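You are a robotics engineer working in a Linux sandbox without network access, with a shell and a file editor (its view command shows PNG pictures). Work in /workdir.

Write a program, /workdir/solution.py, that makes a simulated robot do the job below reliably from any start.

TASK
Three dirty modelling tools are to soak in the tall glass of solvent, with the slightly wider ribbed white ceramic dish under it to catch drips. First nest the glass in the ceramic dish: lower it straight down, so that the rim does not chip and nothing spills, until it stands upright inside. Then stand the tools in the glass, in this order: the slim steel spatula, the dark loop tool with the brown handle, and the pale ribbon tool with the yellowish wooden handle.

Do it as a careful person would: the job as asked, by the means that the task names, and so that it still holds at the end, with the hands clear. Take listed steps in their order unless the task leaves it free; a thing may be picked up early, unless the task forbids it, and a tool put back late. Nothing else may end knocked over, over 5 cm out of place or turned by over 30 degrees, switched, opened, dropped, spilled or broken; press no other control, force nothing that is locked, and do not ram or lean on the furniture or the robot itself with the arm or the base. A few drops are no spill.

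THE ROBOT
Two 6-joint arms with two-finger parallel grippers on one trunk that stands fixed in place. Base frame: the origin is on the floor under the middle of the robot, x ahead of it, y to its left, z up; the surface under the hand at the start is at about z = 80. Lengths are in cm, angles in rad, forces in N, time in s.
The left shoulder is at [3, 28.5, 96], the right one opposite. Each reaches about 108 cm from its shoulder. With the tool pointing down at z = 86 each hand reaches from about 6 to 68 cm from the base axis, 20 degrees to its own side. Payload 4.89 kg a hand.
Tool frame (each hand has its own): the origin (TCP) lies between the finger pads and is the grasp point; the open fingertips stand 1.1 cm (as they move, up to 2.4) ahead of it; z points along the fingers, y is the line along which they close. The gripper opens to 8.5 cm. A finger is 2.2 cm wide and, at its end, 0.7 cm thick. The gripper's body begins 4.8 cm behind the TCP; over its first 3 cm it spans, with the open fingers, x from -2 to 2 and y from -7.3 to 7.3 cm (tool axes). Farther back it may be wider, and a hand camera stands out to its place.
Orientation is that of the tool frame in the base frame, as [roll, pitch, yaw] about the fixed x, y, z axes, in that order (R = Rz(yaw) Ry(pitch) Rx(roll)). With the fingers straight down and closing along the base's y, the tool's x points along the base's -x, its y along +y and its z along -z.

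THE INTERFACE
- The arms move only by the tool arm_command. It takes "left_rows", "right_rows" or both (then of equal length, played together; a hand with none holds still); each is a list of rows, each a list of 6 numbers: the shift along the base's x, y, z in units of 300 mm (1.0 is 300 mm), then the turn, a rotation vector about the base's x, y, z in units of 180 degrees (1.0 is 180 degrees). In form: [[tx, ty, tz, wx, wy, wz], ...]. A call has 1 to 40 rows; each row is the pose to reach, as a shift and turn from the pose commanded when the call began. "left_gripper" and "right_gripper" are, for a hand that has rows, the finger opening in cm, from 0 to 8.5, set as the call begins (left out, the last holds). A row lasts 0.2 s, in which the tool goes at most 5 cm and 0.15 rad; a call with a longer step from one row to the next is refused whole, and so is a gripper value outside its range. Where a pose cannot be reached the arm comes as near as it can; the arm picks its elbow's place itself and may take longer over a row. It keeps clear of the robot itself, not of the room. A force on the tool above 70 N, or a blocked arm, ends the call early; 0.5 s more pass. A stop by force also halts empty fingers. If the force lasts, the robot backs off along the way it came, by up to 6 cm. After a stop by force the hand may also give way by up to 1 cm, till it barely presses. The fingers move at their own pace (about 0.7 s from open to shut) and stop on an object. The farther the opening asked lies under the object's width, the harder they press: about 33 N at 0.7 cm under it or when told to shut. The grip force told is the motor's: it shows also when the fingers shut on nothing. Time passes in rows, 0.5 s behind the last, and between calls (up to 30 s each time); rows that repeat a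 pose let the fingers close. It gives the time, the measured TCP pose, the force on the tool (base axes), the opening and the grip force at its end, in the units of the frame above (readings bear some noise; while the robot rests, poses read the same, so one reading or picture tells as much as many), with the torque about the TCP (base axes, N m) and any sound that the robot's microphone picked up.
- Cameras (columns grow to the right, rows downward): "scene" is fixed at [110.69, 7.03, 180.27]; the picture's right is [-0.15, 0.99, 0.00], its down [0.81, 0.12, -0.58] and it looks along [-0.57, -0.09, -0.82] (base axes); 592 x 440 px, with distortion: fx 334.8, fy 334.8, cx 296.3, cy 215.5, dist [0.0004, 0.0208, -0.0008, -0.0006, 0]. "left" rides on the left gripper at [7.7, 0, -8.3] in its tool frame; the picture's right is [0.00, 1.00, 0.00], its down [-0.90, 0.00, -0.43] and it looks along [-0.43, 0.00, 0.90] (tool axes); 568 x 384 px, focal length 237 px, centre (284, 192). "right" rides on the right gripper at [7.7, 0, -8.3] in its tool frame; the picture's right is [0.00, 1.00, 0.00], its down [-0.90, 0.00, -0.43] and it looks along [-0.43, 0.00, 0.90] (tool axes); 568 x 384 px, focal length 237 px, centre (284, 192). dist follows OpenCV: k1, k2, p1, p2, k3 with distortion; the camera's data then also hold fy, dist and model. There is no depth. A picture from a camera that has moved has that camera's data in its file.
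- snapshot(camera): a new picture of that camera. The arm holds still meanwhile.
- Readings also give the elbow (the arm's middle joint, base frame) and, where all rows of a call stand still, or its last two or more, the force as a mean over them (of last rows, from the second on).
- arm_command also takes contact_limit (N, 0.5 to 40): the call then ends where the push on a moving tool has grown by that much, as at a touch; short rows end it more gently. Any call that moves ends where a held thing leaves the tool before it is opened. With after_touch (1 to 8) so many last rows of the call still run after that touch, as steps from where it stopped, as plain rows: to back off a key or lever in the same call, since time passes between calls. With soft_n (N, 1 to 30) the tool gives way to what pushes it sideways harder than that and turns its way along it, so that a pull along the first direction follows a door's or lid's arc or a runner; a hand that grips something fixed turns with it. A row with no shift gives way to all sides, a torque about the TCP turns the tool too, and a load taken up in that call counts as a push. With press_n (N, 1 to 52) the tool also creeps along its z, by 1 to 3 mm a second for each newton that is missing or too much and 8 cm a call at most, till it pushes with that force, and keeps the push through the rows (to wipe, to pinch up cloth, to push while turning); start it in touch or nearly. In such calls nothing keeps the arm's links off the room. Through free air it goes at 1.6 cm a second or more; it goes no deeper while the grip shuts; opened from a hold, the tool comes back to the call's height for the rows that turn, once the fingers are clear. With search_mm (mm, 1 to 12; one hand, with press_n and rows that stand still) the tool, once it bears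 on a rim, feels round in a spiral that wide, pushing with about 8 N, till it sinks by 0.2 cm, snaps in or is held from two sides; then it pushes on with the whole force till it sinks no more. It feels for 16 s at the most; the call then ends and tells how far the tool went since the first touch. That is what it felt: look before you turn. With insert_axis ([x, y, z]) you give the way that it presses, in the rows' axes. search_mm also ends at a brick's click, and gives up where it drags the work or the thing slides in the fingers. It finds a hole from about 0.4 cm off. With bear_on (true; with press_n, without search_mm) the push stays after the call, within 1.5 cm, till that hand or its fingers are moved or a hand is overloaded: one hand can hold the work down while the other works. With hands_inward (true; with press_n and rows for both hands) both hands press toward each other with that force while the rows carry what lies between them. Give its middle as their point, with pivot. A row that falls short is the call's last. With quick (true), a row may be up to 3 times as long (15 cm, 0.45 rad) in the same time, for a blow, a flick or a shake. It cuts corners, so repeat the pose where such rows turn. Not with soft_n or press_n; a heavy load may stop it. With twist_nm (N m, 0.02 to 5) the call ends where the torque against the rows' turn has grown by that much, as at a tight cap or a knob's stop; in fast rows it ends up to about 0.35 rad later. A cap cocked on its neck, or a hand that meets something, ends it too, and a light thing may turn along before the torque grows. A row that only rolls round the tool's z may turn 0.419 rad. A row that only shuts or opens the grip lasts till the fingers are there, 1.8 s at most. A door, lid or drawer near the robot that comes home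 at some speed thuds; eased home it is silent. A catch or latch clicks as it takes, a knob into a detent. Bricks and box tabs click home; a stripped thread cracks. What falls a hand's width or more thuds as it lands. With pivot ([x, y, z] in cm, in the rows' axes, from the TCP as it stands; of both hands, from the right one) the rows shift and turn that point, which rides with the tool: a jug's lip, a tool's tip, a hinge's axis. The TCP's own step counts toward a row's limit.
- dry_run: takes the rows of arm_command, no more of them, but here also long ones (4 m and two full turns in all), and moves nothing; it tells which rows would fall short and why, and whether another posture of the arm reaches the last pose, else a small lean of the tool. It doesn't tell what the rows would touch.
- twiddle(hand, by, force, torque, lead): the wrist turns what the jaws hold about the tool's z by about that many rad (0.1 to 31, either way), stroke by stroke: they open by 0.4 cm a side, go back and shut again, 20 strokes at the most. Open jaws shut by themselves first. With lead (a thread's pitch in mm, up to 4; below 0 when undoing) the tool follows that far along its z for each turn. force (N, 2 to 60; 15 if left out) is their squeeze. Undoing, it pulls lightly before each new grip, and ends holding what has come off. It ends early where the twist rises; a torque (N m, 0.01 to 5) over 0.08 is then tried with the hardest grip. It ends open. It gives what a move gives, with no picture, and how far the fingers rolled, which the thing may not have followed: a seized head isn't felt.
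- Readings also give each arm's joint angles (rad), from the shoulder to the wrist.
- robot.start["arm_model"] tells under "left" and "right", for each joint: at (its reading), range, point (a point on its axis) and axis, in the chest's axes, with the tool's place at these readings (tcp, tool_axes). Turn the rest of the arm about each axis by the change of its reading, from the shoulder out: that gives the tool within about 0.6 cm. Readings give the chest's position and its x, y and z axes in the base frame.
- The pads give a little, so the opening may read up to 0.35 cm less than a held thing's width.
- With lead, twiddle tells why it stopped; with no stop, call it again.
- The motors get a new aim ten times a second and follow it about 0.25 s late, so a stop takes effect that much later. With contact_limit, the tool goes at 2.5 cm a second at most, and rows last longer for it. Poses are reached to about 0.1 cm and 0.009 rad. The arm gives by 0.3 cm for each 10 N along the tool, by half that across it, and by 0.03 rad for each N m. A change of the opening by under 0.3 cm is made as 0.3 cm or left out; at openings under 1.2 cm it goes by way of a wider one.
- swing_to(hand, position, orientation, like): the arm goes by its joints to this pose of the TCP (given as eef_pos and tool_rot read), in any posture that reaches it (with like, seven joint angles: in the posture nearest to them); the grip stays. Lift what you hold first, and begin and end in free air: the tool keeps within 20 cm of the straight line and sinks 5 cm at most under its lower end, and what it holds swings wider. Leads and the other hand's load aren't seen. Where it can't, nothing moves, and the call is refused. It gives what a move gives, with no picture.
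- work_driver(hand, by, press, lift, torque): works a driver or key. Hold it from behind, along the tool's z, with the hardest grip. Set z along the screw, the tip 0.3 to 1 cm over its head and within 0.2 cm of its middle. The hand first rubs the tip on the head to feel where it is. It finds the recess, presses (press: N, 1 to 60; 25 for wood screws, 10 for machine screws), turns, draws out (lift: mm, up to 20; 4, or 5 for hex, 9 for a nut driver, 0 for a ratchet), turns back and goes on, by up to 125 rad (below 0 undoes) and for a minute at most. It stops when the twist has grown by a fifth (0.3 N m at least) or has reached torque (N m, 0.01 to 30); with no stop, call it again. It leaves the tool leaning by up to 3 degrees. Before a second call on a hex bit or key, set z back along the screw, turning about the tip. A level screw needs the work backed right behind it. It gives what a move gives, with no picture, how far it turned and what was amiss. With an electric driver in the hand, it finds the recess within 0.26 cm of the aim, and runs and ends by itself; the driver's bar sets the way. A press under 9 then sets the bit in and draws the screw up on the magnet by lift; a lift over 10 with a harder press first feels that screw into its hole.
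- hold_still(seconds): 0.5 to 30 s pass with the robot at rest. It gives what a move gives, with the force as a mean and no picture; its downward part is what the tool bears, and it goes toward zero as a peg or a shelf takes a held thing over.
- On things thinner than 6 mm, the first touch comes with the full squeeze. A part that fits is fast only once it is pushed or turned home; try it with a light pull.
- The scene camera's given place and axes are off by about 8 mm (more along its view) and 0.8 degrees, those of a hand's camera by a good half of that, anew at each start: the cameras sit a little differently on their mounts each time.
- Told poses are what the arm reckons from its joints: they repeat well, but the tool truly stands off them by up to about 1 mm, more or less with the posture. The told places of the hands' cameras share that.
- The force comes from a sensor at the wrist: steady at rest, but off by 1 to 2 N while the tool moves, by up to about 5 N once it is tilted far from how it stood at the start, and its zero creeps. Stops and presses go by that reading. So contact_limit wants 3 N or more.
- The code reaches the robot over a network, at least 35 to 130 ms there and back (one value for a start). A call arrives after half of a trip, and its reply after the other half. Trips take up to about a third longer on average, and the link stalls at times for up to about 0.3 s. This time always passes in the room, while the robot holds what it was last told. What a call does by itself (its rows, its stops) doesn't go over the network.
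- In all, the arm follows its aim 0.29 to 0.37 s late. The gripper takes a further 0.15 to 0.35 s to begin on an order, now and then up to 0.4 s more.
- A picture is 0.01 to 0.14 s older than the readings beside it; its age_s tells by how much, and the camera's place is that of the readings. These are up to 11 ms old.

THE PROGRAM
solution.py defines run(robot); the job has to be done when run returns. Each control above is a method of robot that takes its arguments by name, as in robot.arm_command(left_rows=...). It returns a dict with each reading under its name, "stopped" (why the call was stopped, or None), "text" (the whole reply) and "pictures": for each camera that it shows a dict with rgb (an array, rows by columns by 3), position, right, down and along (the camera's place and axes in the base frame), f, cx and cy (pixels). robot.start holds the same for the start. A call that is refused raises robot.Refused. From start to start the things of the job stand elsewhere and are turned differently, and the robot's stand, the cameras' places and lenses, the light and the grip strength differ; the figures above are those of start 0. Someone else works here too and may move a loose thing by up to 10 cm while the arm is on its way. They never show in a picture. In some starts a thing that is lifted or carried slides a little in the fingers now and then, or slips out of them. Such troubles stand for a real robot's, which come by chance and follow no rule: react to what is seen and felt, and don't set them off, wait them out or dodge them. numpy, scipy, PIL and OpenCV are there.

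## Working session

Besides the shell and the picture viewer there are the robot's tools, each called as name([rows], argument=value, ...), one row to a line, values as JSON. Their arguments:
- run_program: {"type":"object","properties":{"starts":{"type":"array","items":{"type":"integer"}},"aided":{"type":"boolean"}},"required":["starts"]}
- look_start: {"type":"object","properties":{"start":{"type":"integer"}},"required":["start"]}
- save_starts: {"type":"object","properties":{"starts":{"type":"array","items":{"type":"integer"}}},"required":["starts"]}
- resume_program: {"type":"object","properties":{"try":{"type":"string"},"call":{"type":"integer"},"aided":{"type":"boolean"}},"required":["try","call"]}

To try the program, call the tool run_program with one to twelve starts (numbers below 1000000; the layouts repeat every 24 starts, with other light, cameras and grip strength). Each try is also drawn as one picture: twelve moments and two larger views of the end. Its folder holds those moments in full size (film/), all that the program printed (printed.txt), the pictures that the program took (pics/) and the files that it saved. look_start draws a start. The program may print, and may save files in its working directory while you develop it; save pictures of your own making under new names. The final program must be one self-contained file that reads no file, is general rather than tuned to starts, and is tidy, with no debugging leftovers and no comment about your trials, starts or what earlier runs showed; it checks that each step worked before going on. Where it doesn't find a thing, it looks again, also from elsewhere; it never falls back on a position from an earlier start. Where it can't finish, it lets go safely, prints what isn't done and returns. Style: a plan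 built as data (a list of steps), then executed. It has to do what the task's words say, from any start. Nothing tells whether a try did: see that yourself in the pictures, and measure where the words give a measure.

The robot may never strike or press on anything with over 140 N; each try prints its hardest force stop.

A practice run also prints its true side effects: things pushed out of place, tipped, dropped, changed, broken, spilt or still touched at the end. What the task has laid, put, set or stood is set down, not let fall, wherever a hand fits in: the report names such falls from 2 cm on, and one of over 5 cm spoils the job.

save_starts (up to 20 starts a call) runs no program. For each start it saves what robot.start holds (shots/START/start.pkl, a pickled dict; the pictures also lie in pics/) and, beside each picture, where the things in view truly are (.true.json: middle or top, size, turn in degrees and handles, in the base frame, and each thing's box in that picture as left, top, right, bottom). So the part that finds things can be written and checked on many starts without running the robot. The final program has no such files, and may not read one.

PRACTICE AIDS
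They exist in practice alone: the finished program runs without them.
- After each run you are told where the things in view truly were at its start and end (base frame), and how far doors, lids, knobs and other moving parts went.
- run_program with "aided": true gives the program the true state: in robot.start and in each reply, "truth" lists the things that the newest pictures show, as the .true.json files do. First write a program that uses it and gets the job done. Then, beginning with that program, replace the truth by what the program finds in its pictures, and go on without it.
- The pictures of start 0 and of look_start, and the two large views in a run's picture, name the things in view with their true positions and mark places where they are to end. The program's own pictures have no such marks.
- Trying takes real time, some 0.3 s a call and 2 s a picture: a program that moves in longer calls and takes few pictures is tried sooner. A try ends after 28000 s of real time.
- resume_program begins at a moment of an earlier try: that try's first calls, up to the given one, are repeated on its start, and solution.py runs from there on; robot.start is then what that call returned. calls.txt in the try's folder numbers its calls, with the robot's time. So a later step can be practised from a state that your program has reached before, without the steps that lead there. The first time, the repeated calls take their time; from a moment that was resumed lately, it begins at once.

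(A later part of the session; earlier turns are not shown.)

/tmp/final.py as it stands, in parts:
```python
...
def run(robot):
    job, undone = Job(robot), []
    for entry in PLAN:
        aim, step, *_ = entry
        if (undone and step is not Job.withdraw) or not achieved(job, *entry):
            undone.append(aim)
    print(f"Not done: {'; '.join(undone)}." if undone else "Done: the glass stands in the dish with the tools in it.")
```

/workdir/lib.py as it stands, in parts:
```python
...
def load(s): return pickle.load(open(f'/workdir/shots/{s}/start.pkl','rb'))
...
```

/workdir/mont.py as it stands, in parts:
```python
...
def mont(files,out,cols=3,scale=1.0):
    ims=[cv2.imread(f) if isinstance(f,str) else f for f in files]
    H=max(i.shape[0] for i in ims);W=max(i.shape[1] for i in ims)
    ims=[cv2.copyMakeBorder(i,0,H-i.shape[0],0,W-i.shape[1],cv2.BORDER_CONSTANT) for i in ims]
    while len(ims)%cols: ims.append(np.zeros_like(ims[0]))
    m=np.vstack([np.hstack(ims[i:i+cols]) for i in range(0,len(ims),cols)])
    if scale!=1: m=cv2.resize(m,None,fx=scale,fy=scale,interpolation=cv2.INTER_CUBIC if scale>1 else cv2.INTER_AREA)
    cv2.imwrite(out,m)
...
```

run_program(starts=[1036,1037,1038,1039,1040,1041,1042,1043,1044,1045,1046,1047])

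```text
start 1036: the program ran to its end; ended at 970 s after 334 calls; force stops 0; side effects: none; picture: runs/051_start1036/film.png
truly, at the start (base frame, cm): tall glass middle [24.8, -22.3, 87.5], turned -38.0 degrees; spirit dish middle [23.2, 5.1, 82.3], turned -6.0 degrees; steel spatula middle [59.5, 1.2, 85.8], turned -95.0 degrees; dark loop tool middle [92.4, 24.7, 86.8], turned -69.0 degrees; pale ribbon tool middle [93.6, 16.0, 86.4], turned -43.0 degrees; clay nugget middle [66.2, -5.5, 86.0]; purple clay shaper middle [64.0, 1.4, 85.8], turned -107.0 degrees; clay twist middle [73.5, 2.2, 87.2]
truly, at the end (base frame, cm): tall glass middle [23.4, 4.9, 88.3], turned -42.0 degrees; spirit dish middle [23.2, 5.1, 82.3], turned -6.0 degrees; steel spatula middle [22.6, 6.4, 90.1], turned 117.0 degrees; pale ribbon tool middle [23.6, 5.9, 89.9], turned -30.0 degrees; calipers leg middle [50.0, -42.0, 80.4], turned to 0.0 degrees (shut -10.0, open 70.0); clay pellet middle [49.9, 62.7, 81.2]; clay coil middle [54.2, 60.8, 81.0]; calipers middle [54.0, -44.2, 80.4], turned -84.0 degrees; clay pellet middle [58.7, 58.2, 81.2]
truly, parts that move: bench cleaner bottle trigger turns from 0 (shut) to 20 (open) degrees: -0 at the start, -0 to -0 on the way, -0 at the end; calipers leg turns from -10 (shut) to 70 (open) degrees: 0 at the start, 0 to 0 on the way, 0 at the end; pliers arm turns from 0 (shut) to 32 (open) degrees: 0 at the start, 0 to 0 on the way, 0 at the end; plywood turntable turns from 0 (shut) to 360 (open) degrees: 0 at the start, -0.1 to 0 on the way, -0.1 at the end; middle bench drawer slides from 0 (shut) to 360 (open) mm: 0 at the start, 0 to 0 on the way, 0 at the end; right bench drawer slides from 0 (shut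) to 360 (open) mm: 0 at the start, 0 to 0 on the way, 0 at the end
Trying to stand the steel spatula in the glass: stopped in row 8 (right hand): the held thing left the tool; the commanded pose is now the measured one.
Trying to stand the pale ribbon tool in the glass: the pale ribbon tool has to be laid out for a better grip.
Done: the glass stands in the dish with the tools in it.

start 1037: the program ran to its end; ended at 884 s after 284 calls; force stops 0; side effects: none; picture: runs/051_start1037/film.png
truly, at the start (base frame, cm): tall glass middle [30.9, -30.6, 87.5], turned 162.0 degrees; spirit dish middle [31.8, 2.5, 82.3], turned -4.0 degrees; steel spatula middle [59.5, -8.8, 85.8], turned -95.0 degrees; dark loop tool middle [92.4, 14.7, 86.8], turned -69.0 degrees; pale ribbon tool middle [93.6, 6.0, 86.4], turned -43.0 degrees; lid middle [92.0, -53.0, 103.5], turned -75.0 degrees; calipers middle [54.0, -54.2, 80.4], turned -84.0 degrees; calipers leg middle [50.0, -52.0, 80.4], turned to 0.0 degrees (shut -10.0, open 70.0); art brush middle [61.5, -60.0, 80.5], turned -86.0 degrees; clay nugget middle [66.2, -15.5, 86.0]; bench cleaner bottle trigger middle [93.0, -63.0, 98.0], turned to -0.0 degrees (shut 0.0, open 20.0); white spirit bottle middle [92.0, -53.0, 92.1], turned -75.0 degrees
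truly, at the end (base frame, cm): tall glass middle [31.8, 2.3, 88.3], turned 163.0 degrees; spirit dish middle [31.8, 2.5, 82.3], turned -4.0 degrees; steel spatula middle [30.9, 3.9, 90.1], turned 100.0 degrees; pale ribbon tool middle [32.6, 1.3, 90.0], turned 75.0 degrees; clay pellet middle [49.9, 52.7, 81.2]; calipers leg middle [50.0, -52.0, 80.4], turned to 0.0 degrees (shut -10.0, open 70.0); clay pellet middle [50.7, 59.4, 81.1]; clay coil middle [54.2, 50.8, 81.0]; clay pellet middle [49.6, 63.2, 81.0]; calipers middle [54.0, -54.2, 80.4], turned -84.0 degrees; aluminium tray middle [54.5, 55.5, 80.6], turned -86.0 degrees; clay coil middle [54.8, 60.7, 80.9]; clay pellet middle [58.7, 48.2, 81.2]; thick clay roll middle [58.6, 57.0, 81.4]
truly, parts that move: calipers leg turns from -10 (shut) to 70 (open) degrees: 0 at the start, 0 to 0 on the way, 0 at the end; bench cleaner bottle trigger turns from 0 (shut) to 20 (open) degrees: -0 at the start, -0 to -0 on the way, -0 at the end; pliers arm turns from 0 (shut) to 32 (open) degrees: 0 at the start, 0 to 0 on the way, 0 at the end; plywood turntable turns from 0 (shut) to 360 (open) degrees: 0 at the start, 0 to 0 on the way, -0 at the end; middle bench drawer slides from 0 (shut) to 360 (open) mm: 0 at the start, 0 to 0 on the way, 0 at the end
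Trying to stand the pale ribbon tool in the glass: the pale ribbon tool has to be laid out for a better grip.
Done: the glass stands in the dish with the tools in it.

start 1038: the program ran to its end; ended at 727 s after 246 calls; force stops 0; side effects: none; picture: runs/051_start1038/film.png
truly, at the start (base frame, cm): tall glass middle [26.5, -5.3, 87.5], turned -58.0 degrees; spirit dish middle [26.6, 7.0, 82.3], turned 78.0 degrees; steel spatula middle [59.5, -8.8, 85.8], turned -95.0 degrees; dark loop tool middle [92.4, 14.8, 86.8], turned -69.0 degrees; pale ribbon tool middle [93.6, 6.0, 86.4], turned -43.0 degrees; long-nosed pliers middle [64.3, 20.8, 87.1], turned -121.0 degrees; pliers arm middle [67.5, 21.7, 87.1], turned to 0.0 degrees (shut 0.0, open 32.0); bamboo board middle [73.8, 15.2, 86.0], turned -69.0 degrees; clay dog model middle [79.6, 0.7, 97.8], turned -67.0 degrees; purple clay shaper middle [64.0, -8.6, 85.8], turned -107.0 degrees; clay nugget middle [66.2, -15.5, 86.0]
truly, at the end (base frame, cm): tall glass middle [26.7, 6.8, 88.3], turned -59.0 degrees; spirit dish middle [26.6, 7.0, 82.3], turned 78.0 degrees; steel spatula middle [25.7, 8.4, 90.1], turned 102.0 degrees; pale ribbon tool middle [26.5, 6.2, 89.9], turned 77.0 degrees; clay pellet middle [49.9, 52.7, 81.2]; calipers leg middle [50.0, -52.0, 80.4], turned to 0.0 degrees (shut -10.0, open 70.0); clay pellet middle [50.7, 59.4, 81.1]; clay coil middle [54.2, 50.8, 81.0]; clay pellet middle [49.6, 63.2, 81.0]; calipers middle [54.1, -54.2, 80.4], turned -84.0 degrees; aluminium tray middle [54.5, 55.5, 80.6], turned -86.0 degrees; clay coil middle [54.7, 60.7, 80.9]; clay pellet middle [58.7, 48.3, 81.2]; thick clay roll middle [58.6, 57.0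, 81.4]
truly, parts that move: pliers arm turns from 0 (shut) to 32 (open) degrees: 0 at the start, 0 to 0 on the way, 0 at the end; calipers leg turns from -10 (shut) to 70 (open) degrees: 0 at the start, 0 to 0 on the way, 0 at the end; bench cleaner bottle trigger turns from 0 (shut) to 20 (open) degrees: -0 at the start, -0 to -0 on the way, -0 at the end; plywood turntable turns from 0 (shut) to 360 (open) degrees: 0 at the start, 0 to 0.1 on the way, 0 at the end; middle bench drawer slides from 0 (shut) to 360 (open) mm: 0 at the start, 0 to 0 on the way, 0 at the end
Done: the glass stands in the dish with the tools in it.

start 1039: the program ran to its end; ended at 1143 s after 378 calls; force stops 0; side effects: none; picture: runs/051_start1039/film.png
truly, at the start (base frame, cm): tall glass middle [31.1, -26.0, 87.5], turned 30.0 degrees; spirit dish middle [33.5, -3.6, 82.3], turned 116.0 degrees; steel spatula middle [59.5, -8.8, 85.8], turned -95.0 degrees; dark loop tool middle [92.4, 14.7, 86.8], turned -69.0 degrees; pale ribbon tool middle [93.6, 6.0, 86.4], turned -43.0 degrees; long-nosed pliers middle [64.3, 20.8, 87.1], turned -121.0 degrees; pliers arm middle [67.6, 21.7, 87.1], turned to 0.0 degrees (shut 0.0, open 32.0); purple clay shaper middle [64.0, -8.6, 85.8], turned -107.0 degrees; clay dog model middle [79.6, 0.7, 97.8], turned -67.0 degrees; clay nugget middle [66.2, -15.5, 86.0]; bamboo board middle [73.8, 15.2, 86.0], turned -69.0 degrees; calipers leg middle [50.0, -52.0, 80.4], turned to 0.0 degrees (shut -10.0, open 70.0)
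truly, at the end (base frame, cm): tall glass middle [33.7, -3.7, 88.3], turned 26.0 degrees; spirit dish middle [33.5, -3.6, 82.3], turned 116.0 degrees; pale ribbon tool middle [33.8, -5.2, 90.0], turned 155.0 degrees; clay pellet middle [49.9, 52.7, 81.2]; calipers leg middle [50.0, -52.0, 80.4], turned to 0.0 degrees (shut -10.0, open 70.0); clay pellet middle [50.7, 59.4, 81.1]; clay coil middle [54.2, 50.8, 81.0]; clay pellet middle [49.6, 63.2, 81.0]; calipers middle [54.0, -54.2, 80.4], turned -84.0 degrees; aluminium tray middle [54.5, 55.5, 80.6], turned -86.0 degrees; clay coil middle [54.8, 60.7, 80.9]; clay pellet middle [58.7, 48.2, 81.2]; thick clay roll middle [58.6, 57.0, 81.4]
truly, parts that move: pliers arm turns from 0 (shut) to 32 (open) degrees: 0 at the start, 0 to 0 on the way, 0 at the end; calipers leg turns from -10 (shut) to 70 (open) degrees: 0 at the start, 0 to 0 on the way, 0 at the end; bench cleaner bottle trigger turns from 0 (shut) to 20 (open) degrees: -0 at the start, -0 to -0 on the way, -0 at the end; plywood turntable turns from 0 (shut) to 360 (open) degrees: 0 at the start, -0.1 to 0.1 on the way, 0.1 at the end; middle bench drawer slides from 0 (shut) to 360 (open) mm: 0 at the start, 0 to 0 on the way, 0 at the end
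Trying to stand the dark loop tool in the glass: stopped in row 8 (left hand): the held thing left the tool; the commanded pose is now the measured one.
Trying to stand the dark loop tool in the glass: the fingers did not close on the dark loop tool.
Trying to stand the dark loop tool in the glass: the fingers did not close on the dark loop tool.
Trying to stand the pale ribbon tool in the glass: the pale ribbon tool has to be laid out for a better grip.
Done: the glass stands in the dish with the tools in it.

start 1040: the program ran to its end; ended at 807 s after 276 calls; force stops 0; side effects: none; picture: runs/051_start1040/film.png
truly, at the start (base frame, cm): tall glass middle [25.5, -37.0, 87.5], turned 107.0 degrees; spirit dish middle [26.0, 5.2, 82.3], turned 73.0 degrees; steel spatula middle [59.5, -8.8, 85.8], turned -95.0 degrees; dark loop tool middle [92.4, 14.8, 86.8], turned -69.0 degrees; pale ribbon tool middle [93.6, 6.0, 86.4], turned -43.0 degrees; long-nosed pliers middle [64.3, 20.8, 87.1], turned -121.0 degrees; pliers arm middle [67.5, 21.7, 87.1], turned to 0.0 degrees (shut 0.0, open 32.0); purple clay shaper middle [64.0, -8.6, 85.8], turned -107.0 degrees; bamboo board middle [73.8, 15.2, 86.0], turned -69.0 degrees; clay dog model middle [79.6, 0.7, 97.8], turned -67.0 degrees
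truly, at the end (base frame, cm): tall glass middle [25.8, 5.3, 88.3], turned 108.0 degrees; spirit dish middle [26.0, 5.2, 82.3], turned 73.0 degrees; steel spatula middle [24.3, 6.9, 90.2], turned 119.0 degrees; pale ribbon tool middle [26.3, 4.4, 89.9], turned 91.0 degrees; clay pellet middle [49.9, 52.7, 81.2]; calipers leg middle [50.0, -52.0, 80.4], turned to 0.0 degrees (shut -10.0, open 70.0); clay pellet middle [50.7, 59.4, 81.1]; clay coil middle [54.2, 50.8, 81.0]; clay pellet middle [49.6, 63.2, 81.0]; calipers middle [54.1, -54.2, 80.4], turned -84.0 degrees; aluminium tray middle [54.5, 55.5, 80.6], turned -86.0 degrees; clay coil middle [54.7, 60.7, 80.9]; clay pellet middle [58.7, 48.3, 81.2]; thick clay roll middle [58.6, 57.0, 81.4]
truly, parts that move: pliers arm turns from 0 (shut) to 32 (open) degrees: 0 at the start, 0 to 0 on the way, 0 at the end; calipers leg turns from -10 (shut) to 70 (open) degrees: 0 at the start, 0 to 0 on the way, 0 at the end; bench cleaner bottle trigger turns from 0 (shut) to 20 (open) degrees: -0 at the start, -0 to -0 on the way, -0 at the end; plywood turntable turns from 0 (shut) to 360 (open) degrees: 0 at the start, 0 to 0.1 on the way, 0 at the end; right bench drawer slides from 0 (shut) to 360 (open) mm: 0 at the start, 0 to 0 on the way, 0 at the end; middle bench drawer slides from 0 (shut) to 360 (open) mm: 0 at the start, 0 to 0 on the way, 0 at the end
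Trying to stand the pale ribbon tool in the glass: the pale ribbon tool has to be laid out for a better grip.
Done: the glass stands in the dish with the tools in it.

start 1041: the program ran to its end; ended at 730 s after 240 calls; force stops 0; side effects: none; picture: runs/051_start1041/film.png
truly, at the start (base frame, cm): tall glass middle [40.1, -35.8, 87.5], turned -55.0 degrees; spirit dish middle [34.6, -1.8, 82.3], turned 138.0 degrees; steel spatula middle [59.5, -13.8, 85.8], turned -95.0 degrees; dark loop tool middle [92.4, 9.8, 86.8], turned -69.0 degrees; pale ribbon tool middle [93.6, 1.0, 86.4], turned -43.0 degrees; clay nugget middle [66.2, -20.5, 86.0]
truly, at the end (base frame, cm): tall glass middle [34.4, -1.7, 88.3], turned -55.0 degrees; spirit dish middle [34.6, -1.8, 82.3], turned 138.0 degrees; steel spatula middle [34.3, 0.2, 90.1], turned 91.0 degrees; pale ribbon tool middle [34.3, -1.6, 89.7], turned 19.0 degrees; clay pellet middle [49.9, 47.7, 81.2]; calipers leg middle [50.0, -57.0, 80.4], turned to 0.0 degrees (shut -10.0, open 70.0); clay coil middle [54.2, 45.8, 81.0]; clay coil middle [54.7, 55.7, 80.9]; aluminium tray middle [54.5, 50.5, 80.6], turned -86.0 degrees; calipers middle [54.1, -59.2, 80.4], turned -84.0 degrees; thick clay roll middle [58.6, 52.0, 81.4]; clay pellet middle [58.7, 43.3, 81.2]
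truly, parts that move: bench cleaner bottle trigger turns from 0 (shut) to 20 (open) degrees: -0 at the start, -0 to -0 on the way, -0 at the end; calipers leg turns from -10 (shut) to 70 (open) degrees: 0 at the start, 0 to 0 on the way, 0 at the end; pliers arm turns from 0 (shut) to 32 (open) degrees: 0 at the start, 0 to 0 on the way, 0 at the end; plywood turntable turns from 0 (shut) to 360 (open) degrees: 0 at the start, 0 to 0.1 on the way, 0 at the end
Done: the glass stands in the dish with the tools in it.

start 1042: the program ran to its end; ended at 945 s after 318 calls; force stops 0; side effects: none; picture: runs/051_start1042/film.png
truly, at the start (base frame, cm): tall glass middle [41.8, -26.1, 87.5], turned 20.0 degrees; spirit dish middle [28.7, 16.6, 82.3], turned 51.0 degrees; steel spatula middle [59.5, -8.8, 85.8], turned -95.0 degrees; dark loop tool middle [92.4, 14.7, 86.8], turned -69.0 degrees; pale ribbon tool middle [93.6, 6.0, 86.4], turned -43.0 degrees; long-nosed pliers middle [64.3, 20.8, 87.1], turned -121.0 degrees; pliers arm middle [67.6, 21.7, 87.1], turned to 0.0 degrees (shut 0.0, open 32.0); bamboo board middle [73.8, 15.2, 86.0], turned -69.0 degrees; clay dog model middle [79.6, 0.7, 97.8], turned -67.0 degrees; purple clay shaper middle [64.0, -8.6, 85.8], turned -107.0 degrees; clay nugget middle [66.2, -15.5, 86.0]
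truly, at the end (base frame, cm): tall glass middle [28.6, 16.4, 88.3], turned 19.0 degrees; spirit dish middle [28.7, 16.6, 82.3], turned 51.0 degrees; steel spatula middle [27.7, 17.6, 90.0], turned 117.0 degrees; pale ribbon tool middle [29.4, 15.2, 89.9], turned -165.0 degrees; clay pellet middle [49.9, 52.7, 81.2]; calipers leg middle [50.0, -52.0, 80.4], turned to 0.0 degrees (shut -10.0, open 70.0); clay pellet middle [50.7, 59.4, 81.1]; clay coil middle [54.2, 50.8, 81.0]; clay pellet middle [49.6, 63.2, 81.0]; calipers middle [54.0, -54.2, 80.4], turned -84.0 degrees; aluminium tray middle [54.5, 55.5, 80.6], turned -86.0 degrees; clay coil middle [54.8, 60.7, 80.9]; clay pellet middle [58.7, 48.2, 81.2]; thick clay roll middle [58.6, 57.0, 81.4]
truly, parts that move: pliers arm turns from 0 (shut) to 32 (open) degrees: 0 at the start, 0 to 0 on the way, 0 at the end; calipers leg turns from -10 (shut) to 70 (open) degrees: 0 at the start, 0 to 0 on the way, 0 at the end; bench cleaner bottle trigger turns from 0 (shut) to 20 (open) degrees: -0 at the start, -0 to -0 on the way, -0 at the end; plywood turntable turns from 0 (shut) to 360 (open) degrees: 0 at the start, 0 to 0 on the way, -0 at the end; middle bench drawer slides from 0 (shut) to 360 (open) mm: 0 at the start, 0 to 0 on the way, 0 at the end
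Trying to stand the pale ribbon tool in the glass: the pale ribbon tool has to be laid out for a better grip.
Trying to stand the pale ribbon tool in the glass: the pale ribbon tool is no longer where it was.
Done: the glass stands in the dish with the tools in it.

start 1043: the program ran to its end; ended at 860 s after 286 calls; force stops 0; side effects: none; picture: runs/051_start1043/film.png
truly, at the start (base frame, cm): tall glass middle [26.8, -8.7, 87.5], turned 108.0 degrees; spirit dish middle [44.3, -10.1, 82.3], turned -74.0 degrees; steel spatula middle [59.5, -3.8, 85.8], turned -95.0 degrees; dark loop tool middle [92.4, 19.7, 86.8], turned -69.0 degrees; pale ribbon tool middle [93.6, 11.0, 86.4], turned -43.0 degrees; long-nosed pliers middle [64.3, 25.8, 87.1], turned -121.0 degrees; pliers arm middle [67.6, 26.7, 87.1], turned to 0.0 degrees (shut 0.0, open 32.0); bamboo board middle [73.8, 20.2, 86.0], turned -69.0 degrees; clay dog model middle [79.6, 5.7, 97.8], turned -67.0 degrees; purple clay shaper middle [64.0, -3.6, 85.8], turned -107.0 degrees
truly, at the end (base frame, cm): tall glass middle [44.1, -9.8, 88.3], turned 109.0 degrees; spirit dish middle [44.3, -10.1, 82.3], turned -74.0 degrees; steel spatula middle [44.1, -10.2, 89.6], turned -71.0 degrees; pale ribbon tool middle [44.1, -8.9, 90.0], turned -22.0 degrees; clay pellet middle [49.9, 57.7, 81.2]; calipers leg middle [50.0, -47.0, 80.4], turned to 0.0 degrees (shut -10.0, open 70.0); clay coil middle [54.2, 55.8, 81.0]; calipers middle [54.0, -49.2, 80.4], turned -84.0 degrees; clay pellet middle [50.7, 64.4, 81.1]; clay pellet middle [58.7, 53.2, 81.2]; aluminium tray middle [54.5, 60.5, 80.6], turned -86.0 degrees; clay pellet middle [49.6, 68.2, 81.0]
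truly, parts that move: pliers arm turns from 0 (shut) to 32 (open) degrees: 0 at the start, 0 to 0 on the way, 0 at the end; bench cleaner bottle trigger turns from 0 (shut) to 20 (open) degrees: -0 at the start, -0 to -0 on the way, -0 at the end; calipers leg turns from -10 (shut) to 70 (open) degrees: 0 at the start, 0 to 0 on the way, 0 at the end; plywood turntable turns from 0 (shut) to 360 (open) degrees: 0 at the start, 0 to 0 on the way, 0 at the end
Trying to stand the dark loop tool in the glass: stopped in row 10 (left hand): the held thing left the tool; the commanded pose is now the measured one.
Trying to stand the pale ribbon tool in the glass: the pale ribbon tool has to be laid out for a better grip.
Done: the glass stands in the dish with the tools in it.

start 1044: the program ran to its end; ended at 1661 s after 513 calls; force stops 0; side effects: none; picture: runs/051_start1044/film.png
truly, at the start (base frame, cm): tall glass middle [44.9, -7.5, 87.5], turned -141.0 degrees; spirit dish middle [30.5, 24.2, 82.3], turned 71.0 degrees; steel spatula middle [59.5, -13.8, 85.8], turned -95.0 degrees; dark loop tool middle [92.4, 9.7, 86.8], turned -69.0 degrees; pale ribbon tool middle [93.6, 1.0, 86.4], turned -43.0 degrees; long-nosed pliers middle [64.3, 15.8, 87.1], turned -121.0 degrees; pliers arm middle [67.5, 16.7, 87.1], turned to 0.0 degrees (shut 0.0, open 32.0); clay nugget middle [66.2, -20.5, 86.0]; clay pellet middle [58.7, 43.2, 81.2]; clay coil middle [54.2, 45.8, 81.0]; purple clay shaper middle [64.0, -13.6, 85.8], turned -107.0 degrees; clay pellet middle [49.9, 47.7, 81.2]; bamboo board middle [73.8, 10.2, 86.0], turned -69.0 degrees; aluminium tray middle [54.5, 50.5, 80.6], turned -86.0 degrees; clay twist middle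 [73.5, -12.8, 87.2]; thick clay roll middle [58.6, 52.0, 81.4]
truly, at the end (base frame, cm): tall glass middle [30.5, 24.2, 88.3], turned -95.0 degrees; spirit dish middle [30.5, 24.2, 82.3], turned 71.0 degrees; steel spatula middle [31.4, 25.7, 90.1], turned 64.0 degrees; pale ribbon tool middle [30.3, 25.3, 89.9], turned -155.0 degrees; clay pellet middle [49.9, 47.7, 81.2]; clay pellet middle [50.7, 54.4, 81.1]; clay pellet middle [49.6, 58.2, 81.0]; calipers leg middle [50.0, -57.0, 80.4], turned to 0.0 degrees (shut -10.0, open 70.0); clay coil middle [54.2, 45.8, 81.0]; clay coil middle [54.8, 55.7, 80.9]; aluminium tray middle [54.5, 50.5, 80.6], turned -86.0 degrees; calipers middle [54.0, -59.2, 80.4], turned -84.0 degrees; thick clay roll middle [58.6, 52.0, 81.4]; clay pellet middle [58.7, 43.2, 81.2]
truly, parts that move: pliers arm turns from 0 (shut) to 32 (open) degrees: 0 at the start, 0 to 0 on the way, 0 at the end; bench cleaner bottle trigger turns from 0 (shut) to 20 (open) degrees: -0 at the start, -0 to -0 on the way, -0 at the end; calipers leg turns from -10 (shut) to 70 (open) degrees: 0 at the start, 0 to 0 on the way, 0 at the end; plywood turntable turns from 0 (shut) to 360 (open) degrees: 0 at the start, -0.1 to 1.8 on the way, 0.9 at the end; middle bench drawer slides from 0 (shut) to 360 (open) mm: 0 at the start, 0 to 0 on the way, 0 at the end; left bench drawer slides from 0 (shut) to 360 (open) mm: 0 at the start, 0 to 0 on the way, 0 at the end
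Trying to stand the dark loop tool in the glass: stopped in row 8 (left hand): the held thing left the tool; the commanded pose is now the measured one.
Trying to stand the dark loop tool in the glass: the fingers did not close on the dark loop tool.
Trying to stand the dark loop tool in the glass: the fingers did not close on the dark loop tool.
Trying to stand the dark loop tool in the glass: the fingers did not close on the dark loop tool.
Done: the glass stands in the dish with the tools in it.

start 1045: the program ran to its end; ended at 718 s after 240 calls; force stops 0; side effects: none; picture: runs/051_start1045/film.png
truly, at the start (base frame, cm): tall glass middle [36.3, -14.3, 87.5], turned -126.0 degrees; spirit dish middle [35.4, 10.3, 82.3], turned 150.0 degrees; steel spatula middle [59.5, -3.8, 85.8], turned -95.0 degrees; dark loop tool middle [92.4, 19.7, 86.8], turned -69.0 degrees; pale ribbon tool middle [93.6, 11.0, 86.4], turned -43.0 degrees; long-nosed pliers middle [64.3, 25.8, 87.1], turned -121.0 degrees; pliers arm middle [67.6, 26.7, 87.1], turned to 0.0 degrees (shut 0.0, open 32.0); bamboo board middle [73.8, 20.2, 86.0], turned -69.0 degrees; clay dog model middle [79.6, 5.7, 97.8], turned -67.0 degrees; purple clay shaper middle [64.0, -3.6, 85.8], turned -107.0 degrees
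truly, at the end (base frame, cm): tall glass middle [35.4, 10.1, 88.3], turned -133.0 degrees; spirit dish middle [35.4, 10.3, 82.3], turned 150.0 degrees; steel spatula middle [36.2, 11.7, 90.1], turned 58.0 degrees; pale ribbon tool middle [35.0, 10.3, 89.8], turned -23.0 degrees; calipers leg middle [50.0, -47.0, 80.4], turned to 0.0 degrees (shut -10.0, open 70.0); clay coil middle [54.2, 55.8, 81.0]; calipers middle [54.0, -49.2, 80.4], turned -84.0 degrees; aluminium tray middle [54.5, 60.5, 80.6], turned -86.0 degrees
truly, parts that move: pliers arm turns from 0 (shut) to 32 (open) degrees: 0 at the start, 0 to 0 on the way, 0 at the end; calipers leg turns from -10 (shut) to 70 (open) degrees: 0 at the start, 0 to 0 on the way, 0 at the end; bench cleaner bottle trigger turns from 0 (shut) to 20 (open) degrees: -0 at the start, -0 to -0 on the way, -0 at the end; plywood turntable turns from 0 (shut) to 360 (open) degrees: 0 at the start, 0 to 0 on the way, 0 at the end; middle bench drawer slides from 0 (shut) to 360 (open) mm: 0 at the start, 0 to 0 on the way, 0 at the end
Done: the glass stands in the dish with the tools in it.

start 1046: the program ran to its end; ended at 886 s after 288 calls; force stops 0; side effects: none; picture: runs/051_start1046/film.png
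truly, at the start (base frame, cm): tall glass middle [31.7, -3.1, 87.5], turned 8.0 degrees; spirit dish middle [27.2, 22.7, 82.3], turned -173.0 degrees; steel spatula middle [59.5, -8.8, 85.8], turned -95.0 degrees; dark loop tool middle [92.4, 14.7, 86.8], turned -69.0 degrees; pale ribbon tool middle [93.6, 6.0, 86.4], turned -43.0 degrees; clay nugget middle [66.2, -15.5, 86.0]; purple clay shaper middle [64.0, -8.6, 85.8], turned -107.0 degrees; clay twist middle [73.5, -7.8, 87.2]; clay dog model middle [79.6, 0.7, 97.8], turned -67.0 degrees; long-nosed pliers middle [64.3, 20.8, 87.1], turned -121.0 degrees; pliers arm middle [67.6, 21.7, 87.1], turned to 0.0 degrees (shut 0.0, open 32.0); size list middle [84.7, -17.0, 87.3], its own corners [[68.1, -11.1, 87.4], [74.8, -31.6, 87.3], [101.3, -22.9, 87.1], [94.6, -2.4, 87.3]], 100% lying open; muscle chart middle [84.9, -17.0, 87.4], its own corners [[68.2, -11.1, 87.4], [75.0, -31.6, 87.4], [101.5, -22.9, 87.2], [94.7, -2.3, 87.4]], 100% lying open
truly, at the end (base frame, cm): tall glass middle [27.1, 22.9, 88.3], turned 7.0 degrees; spirit dish middle [27.2, 22.7, 82.3], turned -173.0 degrees; steel spatula middle [26.0, 24.0, 90.0], turned -32.0 degrees; pale ribbon tool middle [26.6, 24.5, 90.1], turned 2.0 degrees; clay pellet middle [49.9, 52.7, 81.2]; calipers leg middle [50.0, -52.0, 80.4], turned to 0.0 degrees (shut -10.0, open 70.0); clay pellet middle [50.7, 59.4, 81.1]; clay coil middle [54.2, 50.8, 81.0]; clay pellet middle [49.6, 63.2, 81.0]; calipers middle [54.0, -54.2, 80.4], turned -84.0 degrees; aluminium tray middle [54.5, 55.5, 80.6], turned -86.0 degrees; clay coil middle [54.8, 60.7, 80.9]; clay pellet middle [58.7, 48.2, 81.2]; thick clay roll middle [58.6, 57.0, 81.4]
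truly, parts that move: pliers arm turns from 0 (shut) to 32 (open) degrees: 0 at the start, 0 to 0 on the way, 0 at the end; calipers leg turns from -10 (shut) to 70 (open) degrees: 0 at the start, 0 to 0 on the way, 0 at the end; bench cleaner bottle trigger turns from 0 (shut) to 20 (open) degrees: -0 at the start, -0 to -0 on the way, -0 at the end; plywood turntable turns from 0 (shut) to 360 (open) degrees: 0 at the start, -0.3 to 0 on the way, -0.3 at the end; middle bench drawer slides from 0 (shut) to 360 (open) mm: 0 at the start, 0 to 0 on the way, 0 at the end; left bench drawer slides from 0 (shut) to 360 (open) mm: 0 at the start, 0 to 0 on the way, 0 at the end
Trying to stand the pale ribbon tool in the glass: the pale ribbon tool has to be laid out for a better grip.
Trying to stand the pale ribbon tool in the glass: the pale ribbon tool is no longer where it was.
Done: the glass stands in the dish with the tools in it.

start 1047: the program ran to its end; ended at 709 s after 236 calls; force stops 0; side effects: none; picture: runs/051_start1047/film.png
truly, at the start (base frame, cm): tall glass middle [39.0, -7.9, 87.5], turned -92.0 degrees; spirit dish middle [39.7, 19.6, 82.3], turned 177.0 degrees; steel spatula middle [59.5, -3.8, 85.8], turned -95.0 degrees; dark loop tool middle [92.4, 19.7, 86.8], turned -69.0 degrees; pale ribbon tool middle [93.6, 11.0, 86.4], turned -43.0 degrees; clay nugget middle [66.2, -10.5, 86.0]; purple clay shaper middle [64.0, -3.6, 85.8], turned -107.0 degrees; clay twist middle [73.5, -2.8, 87.2]; clay dog model middle [79.6, 5.7, 97.8], turned -67.0 degrees; size list middle [84.7, -12.0, 87.3], its own corners [[68.1, -6.1, 87.4], [74.8, -26.6, 87.3], [101.3, -17.9, 87.1], [94.6, 2.6, 87.3]], 100%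 lying open; muscle chart middle [84.9, -12.0, 87.4], its own corners [[68.2, -6.1, 87.4], [75.0, -26.6, 87.4], [101.5, -17.9, 87.2], [94.7, 2.7, 87.4]], 100% lying open; calipers middle [54.0, -49.2, 80.4], turned -84.0 degrees; long-nosed pliers middle [64.3, 25.8, 87.1], turned -121.0 degrees
truly, at the end (base frame, cm): tall glass middle [39.8, 19.8, 88.3], turned -92.0 degrees; spirit dish middle [39.7, 19.6, 82.3], turned 177.0 degrees; steel spatula middle [40.5, 21.3, 90.1], turned 53.0 degrees; pale ribbon tool middle [39.9, 18.9, 89.8], turned 36.0 degrees; clay pellet middle [49.9, 57.7, 81.2]; calipers leg middle [50.0, -47.0, 80.4], turned to 0.0 degrees (shut -10.0, open 70.0); clay coil middle [54.2, 55.8, 81.0]; calipers middle [54.0, -49.2, 80.4], turned -84.0 degrees; clay pellet middle [50.7, 64.4, 81.1]; clay pellet middle [58.7, 53.2, 81.2]; aluminium tray middle [54.5, 60.5, 80.6], turned -86.0 degrees; clay pellet middle [49.6, 68.2, 81.0]
truly, parts that move: bench cleaner bottle trigger turns from 0 (shut) to 20 (open) degrees: -0 at the start, -0 to -0 on the way, -0 at the end; calipers leg turns from -10 (shut) to 70 (open) degrees: 0 at the start, 0 to 0 on the way, 0 at the end; pliers arm turns from 0 (shut) to 32 (open) degrees: 0 at the start, 0 to 0 on the way, 0 at the end; plywood turntable turns from 0 (shut) to 360 (open) degrees: 0 at the start, -0.6 to 0 on the way, -0.6 at the end
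Done: the glass stands in the dish with the tools in it.
```

```bash
cd /workdir && cmp solution.py <(cat src/*.py) && echo same && ls runs | tail -14 && ls runs/051_start1036 && ls runs/051_start1036/pics | tail -8 && ls runs/051_start1036/film && cat mont.py && cat t51.py | head -30
```

```text
same
049_start1029
050_start1019
051_start1036
051_start1037
051_start1038
051_start1039
051_start1040
051_start1041
051_start1042
051_start1043
051_start1044
051_start1045
051_start1046
051_start1047
calls.txt
film
film.png
pics
printed.txt
solution.py
373_left.json
373_left.png
375_left.json
375_left.png
379_right.json
379_right.png
381_right.json
381_right.png
00_0s.png
01_23s.png
02_60s.png
03_113s.png
04_150s.png
05_191s.png
06_296s.png
07_375s.png
08_474s.png
09_602s.png
10_860s.png
11_970s.png
import sys,cv2,numpy as np
def mont(files,out,cols=3,scale=1.0):
    ims=[cv2.imread(f) if isinstance(f,str) else f for f in files]
    H=max(i.shape[0] for i in ims);W=max(i.shape[1] for i in ims)
    ims=[cv2.copyMakeBorder(i,0,H-i.shape[0],0,W-i.shape[1],cv2.BORDER_CONSTANT) for i in ims]
    while len(ims)%cols: ims.append(np.zeros_like(ims[0]))
    m=np.vstack([np.hstack(ims[i:i+cols]) for i in range(0,len(ims),cols)])
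    if scale!=1: m=cv2.resize(m,None,fx=scale,fy=scale,interpolation=cv2.INTER_CUBIC if scale>1 else cv2.INTER_AREA)
    cv2.imwrite(out,m)
if __name__=='__main__': mont(sys.argv[4:],sys.argv[1],int(sys.argv[2]),float(sys.argv[3]))
import json, sys, numpy as np
from PIL import Image
import solution as S
def pic(path, cam=None):
    d = json.load(open(path + ".json")); d["rgb"] = np.array(Image.open(path + ".png").convert("RGB"))
    return S.Picture(cam or S.Camera(), d, np.array([[0, 0, 0, 0.1]]))
if __name__ == "__main__":
    R = "runs/035_start1014/pics/"
    print(open(R + "102_left.json").read())
    for name, near in ("098_left", (26.5, -2.3)), ("102_left", (26.6, 7.0)):
        p = pic(R + name)
        for z in np.arange(94, 104, 0.5):
            rim = S.find_rim([p], S.GLASS, z, np.array(near), (4, 4))
            if rim is not None: print(name, z, np.round(rim, 2), round(S.fit_rim([p], S.GLASS, rim)[1], 2))
    im = Image.open(R + "102_left.png").crop((140, 0, 400, 200)).resize((1040, 800), Image.LANCZOS); im.save("v/b.png")
```

View /workdir/runs/051_start1039/film.png

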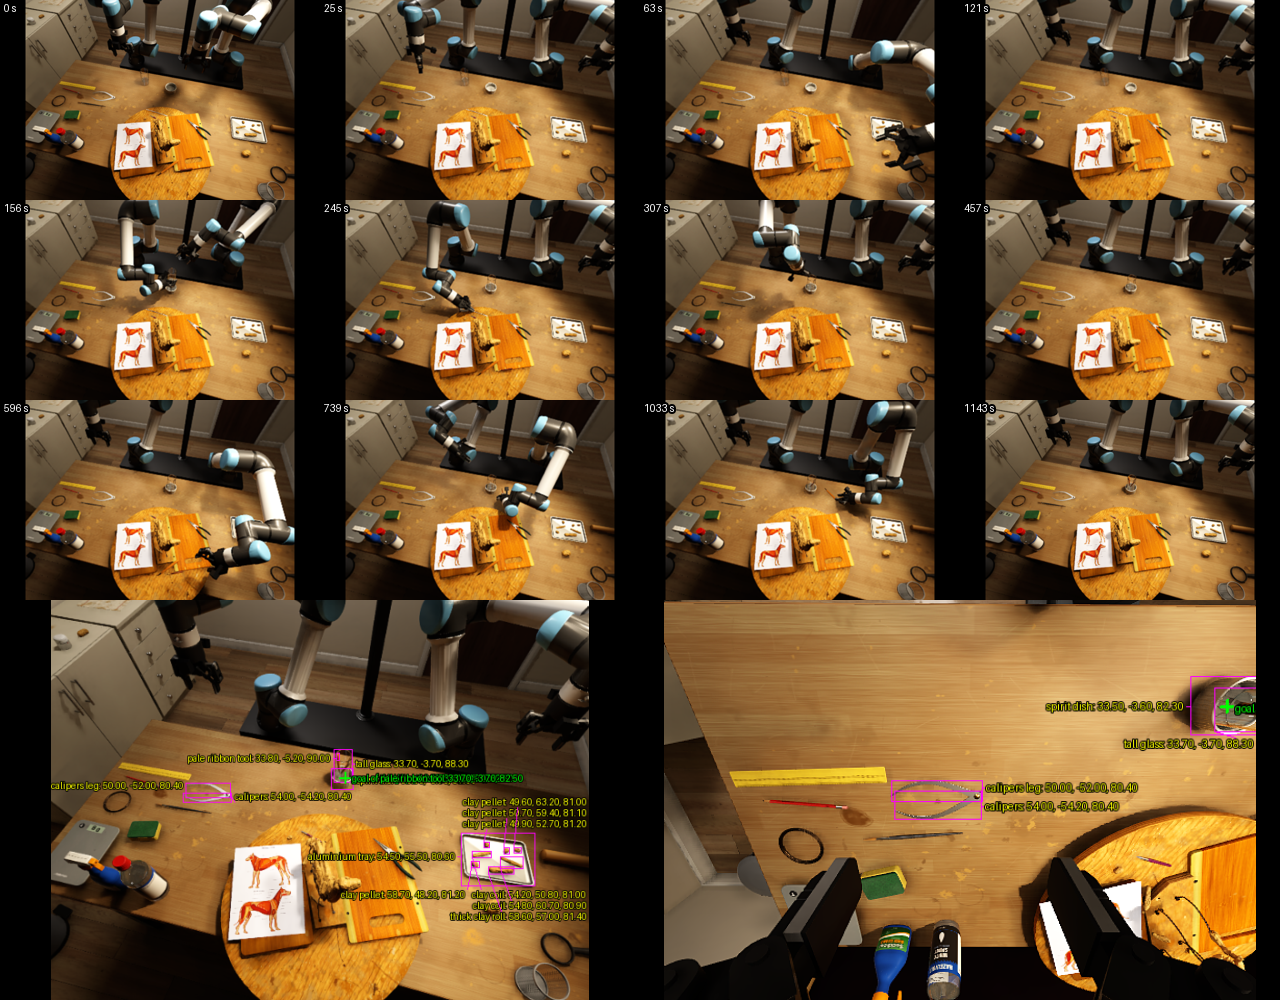

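```bash
cd /workdir && cat > t70.py <<'EOF'
import sys, glob, json, numpy as np, cv2
from mont import mont
def crops(run, glass, n=4):
    out = []
    for f in sorted(glob.glob(run + "/pics/*.json"), key=lambda s: int(s.split("/")[-1].split("_")[0]))[-n:]:
        d = json.load(open(f)); im = cv2.imread(f[:-5] + ".png")
        def px(P):
            v = np.array(P) - d["position"]
            z = v @ d["along"]
            return np.array([d["cx"] + d["f"] * (v @ d["right"]) / z, d["cy"] + d["f"] * (v @ d["down"]) / z])
        top, foot = px([*glass, 101]), px([*glass, 79])
        c, up = (top + foot) / 2, top - foot
        s = 330 / max(np.linalg.norm(up) * 1.35, 100)
        u = up / np.linalg.norm(up)
        R = np.array([[-u[1], u[0]], [-u[0], -u[1]]]) * s
        M = np.column_stack([R, np.array([120, 165]) - R @ c])
        w = cv2.warpAffine(im, M, (240, 330), flags=cv2.INTER_CUBIC)
        cv2.putText(w, run[-4:], (3, 14), 0, 0.5, (0, 255, 255), 1)
        out.append(w)
    return out
G = {1036: (23.4, 4.9), 1037: (31.8, 2.3), 1038: (26.7, 6.8), 1039: (33.7, -3.7), 1040: (25.8, 5.3), 1041: (34.4, -1.7),
     1042: (28.6, 16.4), 1043: (44.1, -9.8), 1044: (30.5, 24.2), 1045: (35.4, 10.1), 1046: (27.1, 22.9), 1047: (39.8, 19.8)}
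ks = sorted(G)
for i in range(0, 12, 4):
    mont([c for k in ks[i:i + 4] for c in crops(f"runs/051_start{k}", G[k])], f"v/end{i//4}.png", 8, 1.0)
EOF
python3 t70.py && ls -la v/end*.png
```

```text
-rw-r--r-- 1 agent agent 2111440 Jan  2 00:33 v/end0.png
-rw-r--r-- 1 agent agent 2110124 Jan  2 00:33 v/end1.png
-rw-r--r-- 1 agent agent 1837706 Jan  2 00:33 v/end2.png
```

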